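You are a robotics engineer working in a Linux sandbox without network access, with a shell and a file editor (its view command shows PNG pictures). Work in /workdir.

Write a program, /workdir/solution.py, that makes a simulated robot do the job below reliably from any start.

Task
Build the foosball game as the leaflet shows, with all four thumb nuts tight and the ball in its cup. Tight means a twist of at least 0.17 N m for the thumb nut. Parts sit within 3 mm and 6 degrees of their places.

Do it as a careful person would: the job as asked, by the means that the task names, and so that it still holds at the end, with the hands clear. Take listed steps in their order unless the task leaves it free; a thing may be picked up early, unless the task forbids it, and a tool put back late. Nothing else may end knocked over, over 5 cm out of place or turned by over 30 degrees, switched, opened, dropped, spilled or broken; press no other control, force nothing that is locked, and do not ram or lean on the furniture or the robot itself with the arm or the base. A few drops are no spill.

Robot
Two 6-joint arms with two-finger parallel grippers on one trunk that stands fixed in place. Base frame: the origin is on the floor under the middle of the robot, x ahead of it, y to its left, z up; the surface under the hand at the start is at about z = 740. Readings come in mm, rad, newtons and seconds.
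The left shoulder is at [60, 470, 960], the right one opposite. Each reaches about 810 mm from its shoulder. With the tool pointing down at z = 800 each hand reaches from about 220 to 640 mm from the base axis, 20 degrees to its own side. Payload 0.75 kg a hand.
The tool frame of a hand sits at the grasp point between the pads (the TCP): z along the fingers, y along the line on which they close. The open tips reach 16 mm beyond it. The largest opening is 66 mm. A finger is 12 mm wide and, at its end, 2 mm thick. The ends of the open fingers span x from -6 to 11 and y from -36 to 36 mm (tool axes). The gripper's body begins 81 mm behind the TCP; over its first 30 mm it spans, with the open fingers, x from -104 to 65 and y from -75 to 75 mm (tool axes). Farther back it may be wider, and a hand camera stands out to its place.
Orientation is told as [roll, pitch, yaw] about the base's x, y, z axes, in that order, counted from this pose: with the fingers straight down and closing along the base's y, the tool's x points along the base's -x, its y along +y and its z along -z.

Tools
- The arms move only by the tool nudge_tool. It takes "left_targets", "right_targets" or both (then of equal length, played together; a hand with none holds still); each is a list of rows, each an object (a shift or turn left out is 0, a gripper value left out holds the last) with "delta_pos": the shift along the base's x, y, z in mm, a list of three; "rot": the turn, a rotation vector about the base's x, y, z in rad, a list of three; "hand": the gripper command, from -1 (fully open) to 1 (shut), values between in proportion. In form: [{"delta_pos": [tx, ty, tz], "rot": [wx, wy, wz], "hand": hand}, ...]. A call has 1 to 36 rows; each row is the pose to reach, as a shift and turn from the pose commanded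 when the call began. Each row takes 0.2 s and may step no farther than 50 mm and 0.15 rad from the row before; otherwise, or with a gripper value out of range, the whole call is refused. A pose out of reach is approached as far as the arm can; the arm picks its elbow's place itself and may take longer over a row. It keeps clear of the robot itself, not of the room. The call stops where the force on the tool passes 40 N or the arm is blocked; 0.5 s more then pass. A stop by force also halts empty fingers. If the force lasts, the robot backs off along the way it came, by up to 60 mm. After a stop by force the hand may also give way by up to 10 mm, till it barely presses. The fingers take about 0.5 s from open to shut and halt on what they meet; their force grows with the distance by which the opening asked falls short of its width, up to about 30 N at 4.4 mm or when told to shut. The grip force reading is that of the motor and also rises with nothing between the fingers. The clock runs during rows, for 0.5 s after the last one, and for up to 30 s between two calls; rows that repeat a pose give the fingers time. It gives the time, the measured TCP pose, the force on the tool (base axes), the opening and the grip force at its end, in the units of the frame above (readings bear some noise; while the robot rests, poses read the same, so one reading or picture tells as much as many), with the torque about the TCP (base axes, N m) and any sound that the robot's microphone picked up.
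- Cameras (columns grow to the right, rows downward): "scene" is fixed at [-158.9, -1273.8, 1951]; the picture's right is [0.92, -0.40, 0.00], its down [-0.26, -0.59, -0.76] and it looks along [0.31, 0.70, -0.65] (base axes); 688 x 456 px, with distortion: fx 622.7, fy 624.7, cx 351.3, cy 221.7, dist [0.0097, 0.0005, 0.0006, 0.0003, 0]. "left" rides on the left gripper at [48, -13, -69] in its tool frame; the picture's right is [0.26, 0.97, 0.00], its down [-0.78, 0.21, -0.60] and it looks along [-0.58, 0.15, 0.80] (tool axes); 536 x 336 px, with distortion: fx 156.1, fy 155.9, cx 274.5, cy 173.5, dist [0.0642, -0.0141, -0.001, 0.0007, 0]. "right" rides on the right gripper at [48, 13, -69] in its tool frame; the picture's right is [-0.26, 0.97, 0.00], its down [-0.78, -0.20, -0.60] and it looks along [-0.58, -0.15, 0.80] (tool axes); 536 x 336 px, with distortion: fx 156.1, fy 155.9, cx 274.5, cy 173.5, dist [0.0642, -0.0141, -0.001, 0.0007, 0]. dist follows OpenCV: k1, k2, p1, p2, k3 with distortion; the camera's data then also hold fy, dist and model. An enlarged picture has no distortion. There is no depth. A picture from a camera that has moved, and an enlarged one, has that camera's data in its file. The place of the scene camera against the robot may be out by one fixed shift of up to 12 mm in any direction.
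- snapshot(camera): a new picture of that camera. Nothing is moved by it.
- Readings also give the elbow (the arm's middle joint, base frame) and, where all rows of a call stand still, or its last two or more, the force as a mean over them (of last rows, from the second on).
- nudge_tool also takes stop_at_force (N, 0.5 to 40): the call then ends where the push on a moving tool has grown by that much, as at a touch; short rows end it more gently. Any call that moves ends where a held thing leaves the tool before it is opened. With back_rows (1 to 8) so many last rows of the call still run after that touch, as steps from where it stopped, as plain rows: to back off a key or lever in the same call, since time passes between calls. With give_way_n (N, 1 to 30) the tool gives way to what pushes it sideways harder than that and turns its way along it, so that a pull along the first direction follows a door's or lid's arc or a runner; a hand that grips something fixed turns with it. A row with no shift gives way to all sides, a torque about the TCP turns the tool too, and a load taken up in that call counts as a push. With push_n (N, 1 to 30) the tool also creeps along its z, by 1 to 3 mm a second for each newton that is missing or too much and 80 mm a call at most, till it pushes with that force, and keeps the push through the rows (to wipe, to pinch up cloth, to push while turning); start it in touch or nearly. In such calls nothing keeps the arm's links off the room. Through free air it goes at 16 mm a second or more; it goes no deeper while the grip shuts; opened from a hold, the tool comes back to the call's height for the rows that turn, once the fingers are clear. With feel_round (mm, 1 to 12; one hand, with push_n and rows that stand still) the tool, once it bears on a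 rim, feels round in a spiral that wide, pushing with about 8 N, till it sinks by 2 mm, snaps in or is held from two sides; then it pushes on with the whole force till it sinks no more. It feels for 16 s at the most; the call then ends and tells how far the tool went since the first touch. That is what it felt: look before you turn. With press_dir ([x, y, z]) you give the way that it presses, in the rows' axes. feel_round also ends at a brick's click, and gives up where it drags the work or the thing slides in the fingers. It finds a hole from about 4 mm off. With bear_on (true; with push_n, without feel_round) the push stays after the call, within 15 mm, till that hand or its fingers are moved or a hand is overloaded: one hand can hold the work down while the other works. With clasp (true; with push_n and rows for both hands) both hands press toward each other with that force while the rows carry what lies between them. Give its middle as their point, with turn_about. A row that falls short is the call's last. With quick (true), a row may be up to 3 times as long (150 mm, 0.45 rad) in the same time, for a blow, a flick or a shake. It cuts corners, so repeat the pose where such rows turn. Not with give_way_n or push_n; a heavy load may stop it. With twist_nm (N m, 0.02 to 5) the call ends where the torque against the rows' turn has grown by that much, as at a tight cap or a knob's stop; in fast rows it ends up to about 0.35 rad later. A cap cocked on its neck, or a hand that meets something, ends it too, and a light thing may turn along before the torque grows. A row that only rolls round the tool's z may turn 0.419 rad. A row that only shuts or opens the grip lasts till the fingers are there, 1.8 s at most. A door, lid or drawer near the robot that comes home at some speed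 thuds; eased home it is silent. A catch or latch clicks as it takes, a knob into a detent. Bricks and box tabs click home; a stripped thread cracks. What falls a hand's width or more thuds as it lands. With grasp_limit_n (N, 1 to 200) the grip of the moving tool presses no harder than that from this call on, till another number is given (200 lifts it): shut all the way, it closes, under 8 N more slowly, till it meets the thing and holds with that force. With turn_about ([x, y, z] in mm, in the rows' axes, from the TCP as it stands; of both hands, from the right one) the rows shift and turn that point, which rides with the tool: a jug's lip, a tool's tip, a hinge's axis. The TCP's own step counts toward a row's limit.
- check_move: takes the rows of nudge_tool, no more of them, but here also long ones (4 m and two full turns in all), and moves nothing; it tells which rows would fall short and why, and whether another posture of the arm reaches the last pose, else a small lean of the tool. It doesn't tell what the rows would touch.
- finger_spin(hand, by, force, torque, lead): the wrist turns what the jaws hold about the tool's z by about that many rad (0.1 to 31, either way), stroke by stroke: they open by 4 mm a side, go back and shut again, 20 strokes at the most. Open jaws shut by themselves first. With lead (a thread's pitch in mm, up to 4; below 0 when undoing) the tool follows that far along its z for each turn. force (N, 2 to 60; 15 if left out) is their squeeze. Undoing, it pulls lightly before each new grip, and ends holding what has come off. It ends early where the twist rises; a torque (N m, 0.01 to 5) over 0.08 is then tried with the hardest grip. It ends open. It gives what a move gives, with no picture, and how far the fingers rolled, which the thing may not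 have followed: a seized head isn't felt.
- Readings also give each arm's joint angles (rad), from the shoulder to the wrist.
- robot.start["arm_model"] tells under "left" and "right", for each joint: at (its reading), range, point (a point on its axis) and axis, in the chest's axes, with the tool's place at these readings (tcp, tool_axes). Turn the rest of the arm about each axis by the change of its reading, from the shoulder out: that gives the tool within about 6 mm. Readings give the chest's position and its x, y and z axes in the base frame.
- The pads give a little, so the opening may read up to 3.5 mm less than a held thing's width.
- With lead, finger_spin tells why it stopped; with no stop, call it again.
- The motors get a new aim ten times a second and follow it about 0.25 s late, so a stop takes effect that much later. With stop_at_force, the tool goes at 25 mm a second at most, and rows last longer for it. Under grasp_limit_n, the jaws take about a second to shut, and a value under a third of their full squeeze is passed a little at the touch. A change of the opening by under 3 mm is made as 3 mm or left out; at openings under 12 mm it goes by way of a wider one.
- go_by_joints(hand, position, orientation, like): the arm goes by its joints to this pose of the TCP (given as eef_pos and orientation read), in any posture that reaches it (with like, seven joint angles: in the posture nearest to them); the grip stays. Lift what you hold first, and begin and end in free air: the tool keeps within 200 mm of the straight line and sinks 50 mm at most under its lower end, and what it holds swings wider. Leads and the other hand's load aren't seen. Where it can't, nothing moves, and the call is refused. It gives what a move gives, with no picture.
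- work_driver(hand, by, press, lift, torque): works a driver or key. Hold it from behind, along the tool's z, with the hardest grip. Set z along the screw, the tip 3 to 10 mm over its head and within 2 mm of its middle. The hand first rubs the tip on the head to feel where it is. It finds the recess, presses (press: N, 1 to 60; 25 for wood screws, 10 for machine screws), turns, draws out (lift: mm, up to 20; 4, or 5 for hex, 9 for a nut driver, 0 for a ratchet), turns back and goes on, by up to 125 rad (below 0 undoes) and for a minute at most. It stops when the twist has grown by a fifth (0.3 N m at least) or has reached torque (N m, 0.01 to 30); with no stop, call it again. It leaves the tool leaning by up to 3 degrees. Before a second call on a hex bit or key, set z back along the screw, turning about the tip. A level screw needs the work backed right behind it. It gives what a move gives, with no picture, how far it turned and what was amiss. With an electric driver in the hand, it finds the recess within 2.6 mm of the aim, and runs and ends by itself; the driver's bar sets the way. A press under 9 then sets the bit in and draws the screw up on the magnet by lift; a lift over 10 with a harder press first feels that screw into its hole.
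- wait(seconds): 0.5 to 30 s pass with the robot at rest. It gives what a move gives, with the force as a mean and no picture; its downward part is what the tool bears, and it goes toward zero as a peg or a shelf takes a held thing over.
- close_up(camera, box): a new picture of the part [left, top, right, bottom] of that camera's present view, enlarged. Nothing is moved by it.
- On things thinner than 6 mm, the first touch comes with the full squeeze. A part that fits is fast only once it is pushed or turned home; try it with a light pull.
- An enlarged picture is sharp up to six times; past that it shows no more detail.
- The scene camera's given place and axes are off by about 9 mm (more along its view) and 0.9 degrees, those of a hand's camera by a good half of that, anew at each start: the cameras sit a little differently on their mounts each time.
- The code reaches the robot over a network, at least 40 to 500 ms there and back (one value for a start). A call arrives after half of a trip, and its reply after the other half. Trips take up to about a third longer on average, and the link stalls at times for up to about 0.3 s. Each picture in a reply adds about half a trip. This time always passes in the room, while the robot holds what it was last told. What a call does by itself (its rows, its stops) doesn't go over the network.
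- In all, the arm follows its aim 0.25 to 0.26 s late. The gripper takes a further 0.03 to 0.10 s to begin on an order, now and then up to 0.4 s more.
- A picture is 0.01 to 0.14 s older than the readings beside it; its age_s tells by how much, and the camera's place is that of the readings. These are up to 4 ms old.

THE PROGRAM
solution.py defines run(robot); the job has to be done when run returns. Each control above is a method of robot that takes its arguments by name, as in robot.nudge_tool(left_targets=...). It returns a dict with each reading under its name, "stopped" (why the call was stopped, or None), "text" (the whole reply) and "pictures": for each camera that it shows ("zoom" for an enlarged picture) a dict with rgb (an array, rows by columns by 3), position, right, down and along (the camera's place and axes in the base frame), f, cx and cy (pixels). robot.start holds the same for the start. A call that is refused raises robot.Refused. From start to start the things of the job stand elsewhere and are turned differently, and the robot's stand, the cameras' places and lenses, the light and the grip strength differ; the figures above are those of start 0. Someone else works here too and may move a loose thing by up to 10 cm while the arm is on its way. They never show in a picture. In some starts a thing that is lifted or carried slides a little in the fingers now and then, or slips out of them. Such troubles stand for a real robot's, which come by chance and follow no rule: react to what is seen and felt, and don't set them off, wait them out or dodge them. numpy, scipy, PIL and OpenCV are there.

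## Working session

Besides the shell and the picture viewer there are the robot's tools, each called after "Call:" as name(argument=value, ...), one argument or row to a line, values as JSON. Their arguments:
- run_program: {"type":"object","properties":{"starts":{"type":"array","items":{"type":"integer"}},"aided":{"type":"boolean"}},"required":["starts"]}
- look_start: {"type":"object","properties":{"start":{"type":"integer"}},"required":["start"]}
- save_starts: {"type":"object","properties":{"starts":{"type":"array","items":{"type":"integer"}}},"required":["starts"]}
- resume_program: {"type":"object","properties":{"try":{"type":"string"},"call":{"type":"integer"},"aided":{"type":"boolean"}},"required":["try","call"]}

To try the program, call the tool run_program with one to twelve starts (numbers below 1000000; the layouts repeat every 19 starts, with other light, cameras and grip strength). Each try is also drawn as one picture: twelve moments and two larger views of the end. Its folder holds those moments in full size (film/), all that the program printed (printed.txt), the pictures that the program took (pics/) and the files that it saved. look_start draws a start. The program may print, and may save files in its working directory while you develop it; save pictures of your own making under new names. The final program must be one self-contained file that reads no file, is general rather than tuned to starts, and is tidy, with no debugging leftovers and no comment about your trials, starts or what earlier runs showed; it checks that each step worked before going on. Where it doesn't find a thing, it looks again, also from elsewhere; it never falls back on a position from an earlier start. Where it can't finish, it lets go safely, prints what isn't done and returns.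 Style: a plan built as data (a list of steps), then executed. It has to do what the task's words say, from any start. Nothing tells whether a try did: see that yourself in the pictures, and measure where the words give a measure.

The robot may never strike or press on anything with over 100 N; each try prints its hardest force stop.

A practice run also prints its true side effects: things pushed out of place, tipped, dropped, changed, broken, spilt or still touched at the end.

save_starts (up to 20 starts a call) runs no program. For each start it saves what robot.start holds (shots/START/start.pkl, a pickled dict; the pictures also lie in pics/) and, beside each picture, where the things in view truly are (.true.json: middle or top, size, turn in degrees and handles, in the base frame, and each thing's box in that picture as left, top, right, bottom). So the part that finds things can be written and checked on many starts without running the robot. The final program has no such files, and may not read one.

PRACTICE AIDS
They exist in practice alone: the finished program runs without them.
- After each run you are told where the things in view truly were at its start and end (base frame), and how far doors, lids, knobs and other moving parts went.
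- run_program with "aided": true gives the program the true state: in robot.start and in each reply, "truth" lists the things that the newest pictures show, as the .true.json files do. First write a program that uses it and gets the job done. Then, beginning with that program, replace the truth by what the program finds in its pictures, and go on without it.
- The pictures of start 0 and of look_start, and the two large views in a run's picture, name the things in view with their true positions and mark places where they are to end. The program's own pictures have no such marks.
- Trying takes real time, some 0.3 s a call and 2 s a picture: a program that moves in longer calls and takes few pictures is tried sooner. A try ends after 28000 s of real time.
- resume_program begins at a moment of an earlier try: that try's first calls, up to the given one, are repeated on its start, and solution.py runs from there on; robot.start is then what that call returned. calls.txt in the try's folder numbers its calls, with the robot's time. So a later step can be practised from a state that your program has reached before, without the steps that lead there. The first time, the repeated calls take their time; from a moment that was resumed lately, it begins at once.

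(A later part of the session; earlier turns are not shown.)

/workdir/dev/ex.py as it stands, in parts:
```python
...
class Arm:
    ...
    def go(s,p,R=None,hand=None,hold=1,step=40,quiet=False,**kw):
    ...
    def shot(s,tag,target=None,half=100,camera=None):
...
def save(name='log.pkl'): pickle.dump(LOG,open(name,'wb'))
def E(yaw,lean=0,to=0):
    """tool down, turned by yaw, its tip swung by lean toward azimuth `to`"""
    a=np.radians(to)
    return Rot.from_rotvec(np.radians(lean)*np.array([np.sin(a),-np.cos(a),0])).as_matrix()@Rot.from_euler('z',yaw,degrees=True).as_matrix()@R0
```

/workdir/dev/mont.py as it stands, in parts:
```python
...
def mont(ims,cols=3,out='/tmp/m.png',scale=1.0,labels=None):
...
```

View /tmp/m.png

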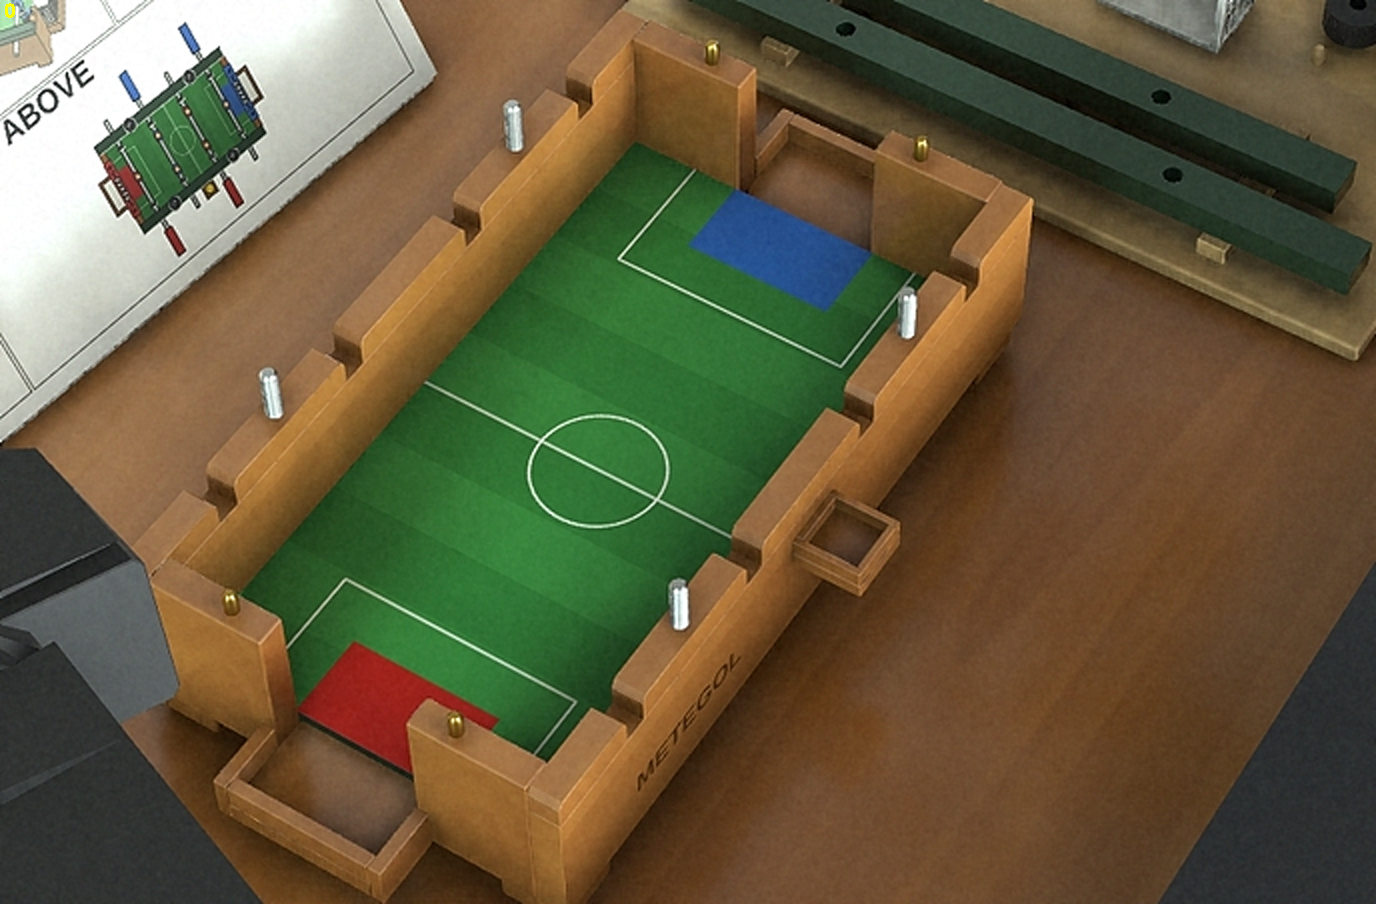

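View /tmp/m2.png

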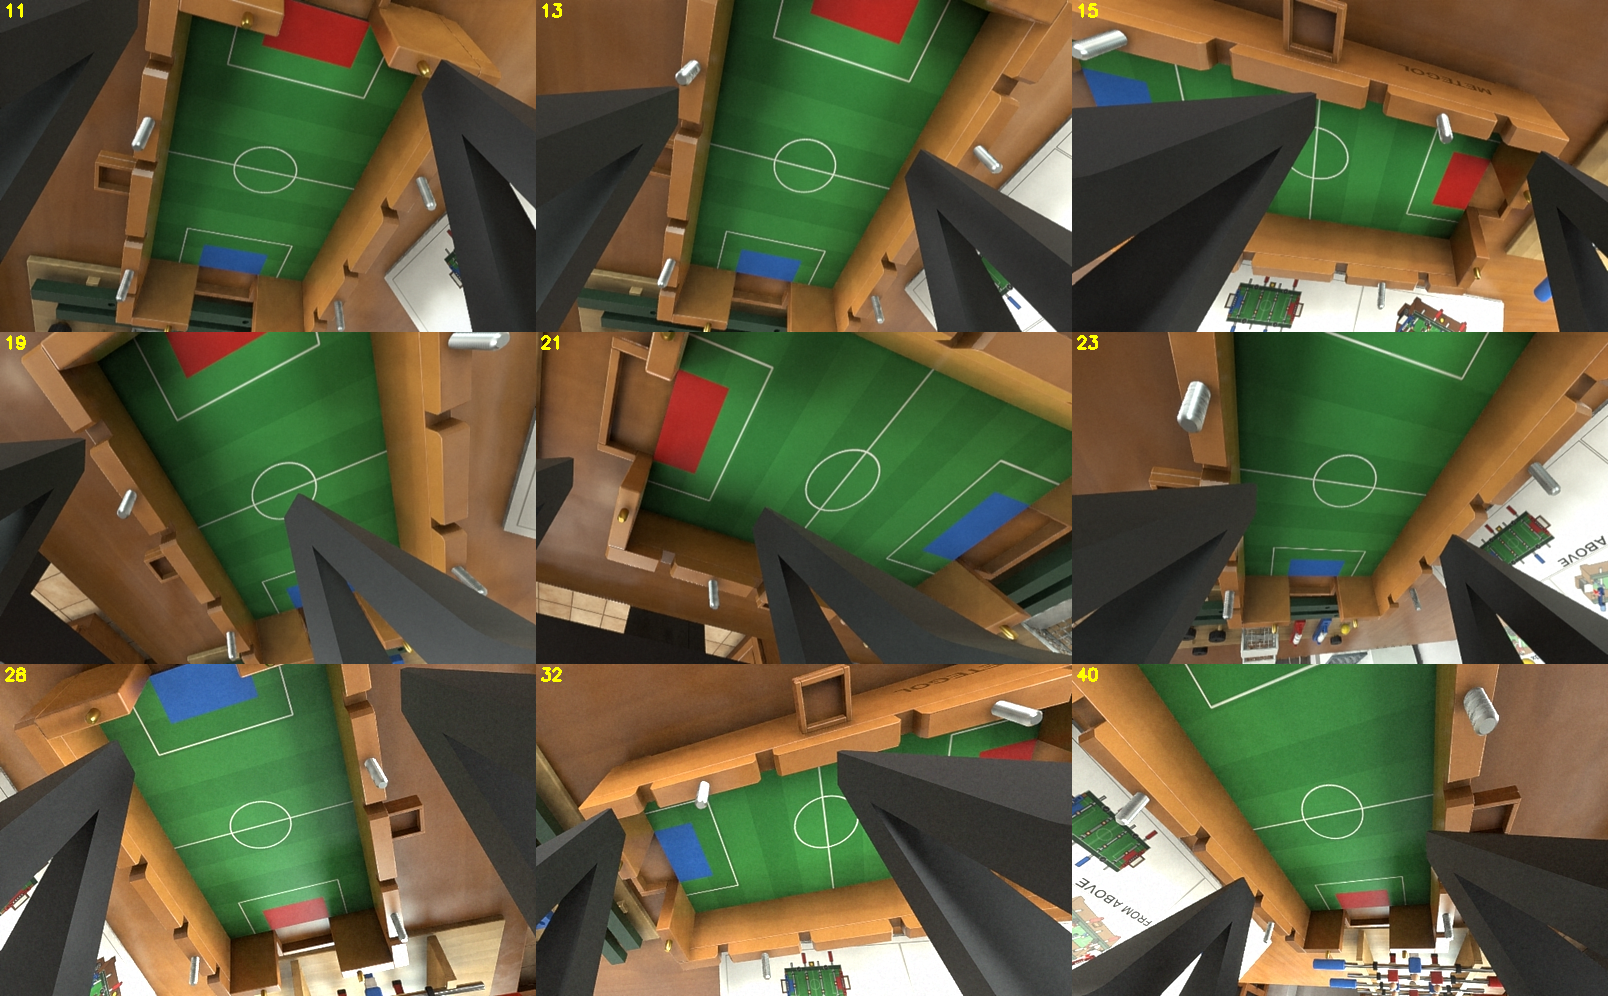

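```bash
cd /workdir; cat > /tmp/a.py <<'EOF'
import pickle,numpy as np
from scipy.optimize import least_squares
from scipy.spatial.transform import Rotation as Rot
L=pickle.load(open('runs/005_start7/log.pkl','rb'))
c=L[0]['pic']; A=np.array([c['right'],c['down'],c['along']])
Rc=Rot.from_euler('z',-90,degrees=True).as_matrix()
names=dict(sx=70,sy=78,st=103,wt=82,px=141,py=44,pt=90,pz=26,bx=90,by=50,qx=110,qy=28,ix=135,iy=72,ox=147,oy=84,kx=174,ky=32,kz=36,gy=28,cx=14,cy=112,cz=60,s1=35,s2=105,sw=5)
def pts(d):
    g=type('g',(),d)
    return [((g.sx,g.sy,g.st),(513,103)),((g.sx,-g.sy,g.st),(908,290)),((-g.sx,g.sy,g.st),(268,371)),((-g.sx,-g.sy,g.st),(679,582)),
    ((g.sx,g.sy,g.wt),(514,148)),((g.sx,-g.sy,g.wt),(908,333)),((-g.sx,g.sy,g.wt),(274,415)),((-g.sx,-g.sy,g.wt),(680,626)),
    ((g.px,g.py,g.pt),(712,43)),((g.px,-g.py,g.pt),(922,138)),((-g.px,g.py,g.pt),(230,592)),((-g.px,-g.py,g.pt),(455,714)),
    ((g.px,g.py,g.wt),(712,61)),((g.px,-g.py,g.wt),(921,156)),((-g.px,g.py,g.wt),(232,611)),((-g.px,-g.py,g.wt),(456,733)),
    ((0,0,g.pz),(598,471)),((g.bx,g.by,g.pz),(620,260)),((g.bx,-g.by,g.pz),(842,366)),((-g.bx,g.by,g.pz),(346,579)),((-g.bx,-g.by,g.pz),(576,702)),
    ((g.qx,g.qy,g.pz),(689,245)),((g.qx,-g.qy,g.pz),(827,311)),((-g.qx,g.qy,g.pz),(357,642)),((-g.qx,-g.qy,g.pz),(500,719)),((g.ix,g.iy,g.pz),(637,142)),((g.ix,g.iy,g.wt),(635,38)),
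    ((g.ox,-g.oy,g.wt),(1033,200)),((-g.ox,-g.oy,g.wt),(562,812)),((-g.kx,g.ky,g.kz),(214,781)),((-g.kx,-g.ky,g.kz),(381,874)),((g.kx,g.ky,g.kz),(790,109)),
    ((g.ix,g.gy,g.wt),(742,87)),((g.ix,-g.gy,g.wt),(873,150)),((-g.ox,g.gy,g.wt),(262,641)),((-g.ox,-g.gy,g.wt),(409,722)),
    ((g.cx,-g.cy,g.cz),(901,522)),((-g.cx,-g.cy,g.cz),(861,572)),((-g.cx,-g.oy,g.cz),(793,541)),
    ((g.s1+g.sw,-g.oy,g.wt),(873,391)),((g.s1-g.sw,-g.oy,g.wt),(858,421)),((-g.s2-g.sw,-g.oy,g.wt),(626,725)),((g.s2-g.sw,-g.oy,g.wt),(966,286)),((-g.s1-g.sw,-g.oy,g.wt),(747,570))]
def res(x):
    d=dict(zip(names,x[6:])); P=pts(d)
    X=np.array([p[0] for p in P],float)@Rot.from_rotvec(x[3:6]).as_matrix().T@Rc.T+[433.5,-17,740]+x[:3]
    v=(X-c['position'])@A.T; u=(v[:,:2]/v[:,2:]*c['f']+[c['cx'],c['cy']])*2+0.5
    return np.r_[(u-np.array([p[1] for p in P])).ravel(),(d['kx']-174)*10,(d['st']-103)*10,x[3:6]*20]
s=least_squares(res,np.r_[np.zeros(6),list(names.values())],loss='soft_l1')
print(s.x[:6].round(3),{k:round(float(v),1) for k,v in zip(names,s.x[6:])}, np.abs(s.fun).max(),s.fun.std())
EOF
python3 /tmp/a.py
```

```text
[ 2.0147e+01  5.5970e+00 -5.6240e+00 -1.0000e-03  8.0000e-03  1.0000e-02] {'sx': 70.2, 'sy': 79.4, 'st': 103.0, 'wt': 80.6, 'px': 141.2, 'py': 43.1, 'pt': 90.7, 'pz': 27.4, 'bx': 83.9, 'by': 46.7, 'qx': 102.8, 'qy': 29.1, 'ix': 136.1, 'iy': 73.0, 'ox': 145.8, 'oy': 85.6, 'kx': 174.0, 'ky': 32.7, 'kz': 33.0, 'gy': 28.1, 'cx': 12.5, 'cy': 111.8, 'cz': 63.5, 's1': 35.3, 's2': 105.0, 'sw': 6.1} 6.9551649924191 1.5573133047751777
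```

```bash
cd /workdir; cat > solution.py <<'EOF'
import sys; sys.path.insert(0,'/workdir/dev')
from ex import *
def run(robot):
    L,R=Arm(robot,'left'),Arm(robot,'right')
    c=robot.start['pictures']['scene']
    R.go([330,-420,1000],E(0))
    # the left hand in front of the scene camera, fingers across its view
    P=np.array([480,380,1000.])
    v=P-c['position']; v/=np.linalg.norm(v)
    print(v)
    z=np.array([1,0,0.])-v*v[0]; z/=np.linalg.norm(z)
    L.go([400,380,1000],E(0))
    for y in (v,np.cross(z,v),-v):
        Rm=np.array([np.cross(y,z),y,z]).T
        L.go(P,Rm,hold=3); L.shot('grip',P-z*70,150,'scene'); L.shot('grip',P-z*20,70,'scene')
    L.go(P,hand=1,hold=4); L.shot('grip',P-z*20,70,'scene')
    y=np.cross(z,v); L.go(P,np.array([np.cross(y,z),y,z]).T,hold=3);L.shot('grip',P-z*20,70,'scene')
    L.go(P,hand=-1,hold=4)
    L.go([400,380,1000],E(0))
    L.shot('rack',[470,360,780],200,'scene')
    for t in ([330,440,800],[450,440,790],[560,440,790],[492,384,790]): L.shot('rack',t,80,'scene')
    L.go([300,480,1000],E(0))
    for t in ([263,-248,751],[428,-320,773],[515,-323,760],[466,0,790],[400,100,800]): L.shot('tray',t,110,'scene')
    R.go([300,-320,800],E(90)); R.shot('nut',[263,-248,751],40)
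    R.go([265,-270,830],E(100)); R.shot('nut',[263,-248,751],30)
    R.go([300,-240,830],E(190)); R.shot('nut',[263,-248,751],30)
    R.go([265,-200,830],E(-80+360*0)) if 0 else None
    save()
EOF
```

```text
(no output)
```

Call:
run_program(
  starts=[1],
)

```text
start 1: the program ran to its end; ended at 39 s after 34 calls; force stops 0; side effects: none; picture: runs/006_start1/film.png
truly, at the start (base frame, mm): foosball cabinet middle [466.0, 2.0, 791.0], turned -16.0 degrees; red keeper rod middle [447.0, 439.0, 787.0], turned -92.0 degrees; blue forward rod middle [492.0, 384.0, 787.0], turned 88.0 degrees; red forward rod middle [444.0, 334.0, 787.0], turned -92.0 degrees; blue keeper rod middle [489.0, 279.0, 787.0], turned 88.0 degrees; side rail middle [490.0, -183.0, 762.0], turned -4.0 degrees; goal middle [428.0, -290.0, 773.0], turned -90.0 degrees; red score bar middle [492.0, -323.0, 760.0], turned 0.0 degrees; side rail middle [450.0, -237.0, 762.0], turned 0.0 degrees; goal middle [428.0, -356.0, 773.0], turned -90.0 degrees; blue score bar middle [538.0, -323.0, 760.0], turned 0.0 degrees; yellow ball middle [568.0, -306.0, 757.0], turned 86.0 degrees; thumb nut middle [322.0, -371.0, 756.0], turned 109.0 degrees; thumb nut middle [592.0, -385.0, 756.0], turned 148.0 degrees; thumb nut middle [263.0, -248.0, 751.0], turned 100.0 degrees; thumb nut middle [416.0, -404.0, 748.0], turned 68.0 degrees
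truly, at the end (base frame, mm): foosball cabinet middle [466.0, 2.0, 791.0], turned -16.0 degrees; red keeper rod middle [447.0, 439.0, 787.0], turned -92.0 degrees; blue forward rod middle [492.0, 384.0, 787.0], turned 88.0 degrees; red forward rod middle [444.0, 334.0, 787.0], turned -92.0 degrees; blue keeper rod middle [489.0, 279.0, 787.0], turned 88.0 degrees; side rail middle [490.0, -183.0, 762.0], turned -4.0 degrees; goal middle [428.0, -290.0, 773.0], turned -90.0 degrees; red score bar middle [492.0, -323.0, 760.0], turned 0.0 degrees; side rail middle [450.0, -237.0, 762.0], turned 0.0 degrees; goal middle [428.0, -356.0, 773.0], turned -90.0 degrees; blue score bar middle [538.0, -323.0, 760.0], turned 0.0 degrees; yellow ball middle [568.0, -306.0, 757.0], turned 86.0 degrees; thumb nut middle [322.0, -371.0, 756.0], turned 109.0 degrees; thumb nut middle [592.0, -385.0, 756.0], turned 148.0 degrees; thumb nut middle [263.0, -248.0, 751.0], turned 100.0 degrees; thumb nut middle [416.0, -404.0, 748.0], turned 68.0 degrees
right cmd [ 330. -420. 1000.] err [ 1.5  1.4 -0.2] [-0.    0.29  0.11] F [10.0, 2.4, 2.3] [-0.17, 0.2, 0.01] open 65.9 0.0 None 1.4
[ 0.53284388 -0.59355507 -0.6031333 ]
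left cmd [ 400.  380. 1000.] err [-0.2  0.4  2.1] [-0.69  1.03  0.01] F [11.4, -3.1, 3.0] [0.19, 0.35, -0.01] open 65.9 0.0 None 4.4
left cmd [ 480.  380. 1000.] err [-24.7   2.1   8.2] [ 36.99  23.17 -28.46] F [1.6, 1.2, 7.3] [0.09, 0.36, -0.08] open 65.9 0.2 None 8.4
left cmd [ 480.  380. 1000.] err [-24.7   2.    4.5] [-52.5   16.76 -45.62] F [5.8, -2.3, -6.5] [-0.17, -0.39, 0.02] open 65.9 0.0 None 10.1
left cmd [ 480.  380. 1000.] err [-25.    3.3   1. ] [-143.2    -0.98  -42.58] F [5.5, -0.4, -9.6] [-0.06, -0.38, -0.06] open 65.9 0.0 None 11.8
left cmd [ 480.  380. 1000.] err [-25.1   3.4   1.3] [-143.18   -1.05  -42.71] F [2.9, -1.0, -6.4] [-0.1, 0.04, 0.09] open 0.0 25.7 None 14.6
left cmd [ 480.  380. 1000.] err [-23.    4.3   7.8] [-89.73 -18.33 -88.2 ] F [-3.0, 1.2, 5.5] [0.15, 0.28, -0.1] open 0.0 25.3 None 17.7
left cmd [ 480.  380. 1000.] err [-22.7   3.3   7.8] [-89.71 -18.57 -88.6 ] F [-2.5, 0.0, 5.8] [0.04, 0.17, 0.11] open 65.8 0.0 None 20.3
left cmd [ 400.  380. 1000.] err [-25.1   5.    7.5] [-17.3   49.51 116.96] F [-8.7, -1.1, -2.4] [-0.03, -0.25, 0.18] open 65.8 0.1 None 24.5
left cmd [ 300.  480. 1000.] err [-21.7   3.5   8.4] [-17.2   49.74 116.9 ] F [9.4, 3.9, -1.3] [0.16, -0.31, 0.28] open 65.8 0.0 None 28.0
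right cmd [ 300. -320.  800.] err [0.8 0.2 5.5] [ 0.69  0.4  -0.5 ] F [2.6, 0.5, 5.6] [-0.13, 0.26, -0.03] open 65.9 0.0 None 33.1
right cmd [ 265. -270.  830.] err [-4.2 -5.5 -2.8] [-0.55  1.82 -0.14] F [0.3, -0.1, -8.9] [0.23, -0.16, -0.07] open 65.9 0.1 None 34.8
right cmd [ 300. -240.  830.] err [-1.8 -2.8  2.1] [-1.07  1.5  -0.5 ] F [-4.9, -4.4, 0.6] [0.19, -0.04, -0.09] open 65.9 0.0 None 38.5
```

```bash
cd /workdir; python3 -c "
import sys;sys.path.insert(0,'dev')
import pickle;from mont import *
L=pickle.load(open('runs/006_start1/log.pkl','rb'))
print([(i,l['tag']) for i,l in enumerate(L)])
idx=[0,2,4,7]
L7=pickle.load(open('runs/005_start7/log.pkl','rb'))
mont([L[i]['pic']['rgb'] for i in idx]+[L7[56]['pic']['rgb'],L7[63]['pic']['rgb']],3,labels=idx+[56,63],scale=0.8)
idx=[10,13,18,19,20]
mont([L[i]['pic']['rgb'] for i in idx],3,out='/tmp/m2.png',labels=idx,scale=0.8)
"
```

```text
[(0, 'grip'), (1, 'grip'), (2, 'grip'), (3, 'grip'), (4, 'grip'), (5, 'grip'), (6, 'grip'), (7, 'grip'), (8, 'rack'), (9, 'rack'), (10, 'rack'), (11, 'rack'), (12, 'rack'), (13, 'tray'), (14, 'tray'), (15, 'tray'), (16, 'tray'), (17, 'tray'), (18, 'nut'), (19, 'nut'), (20, 'nut')]
```

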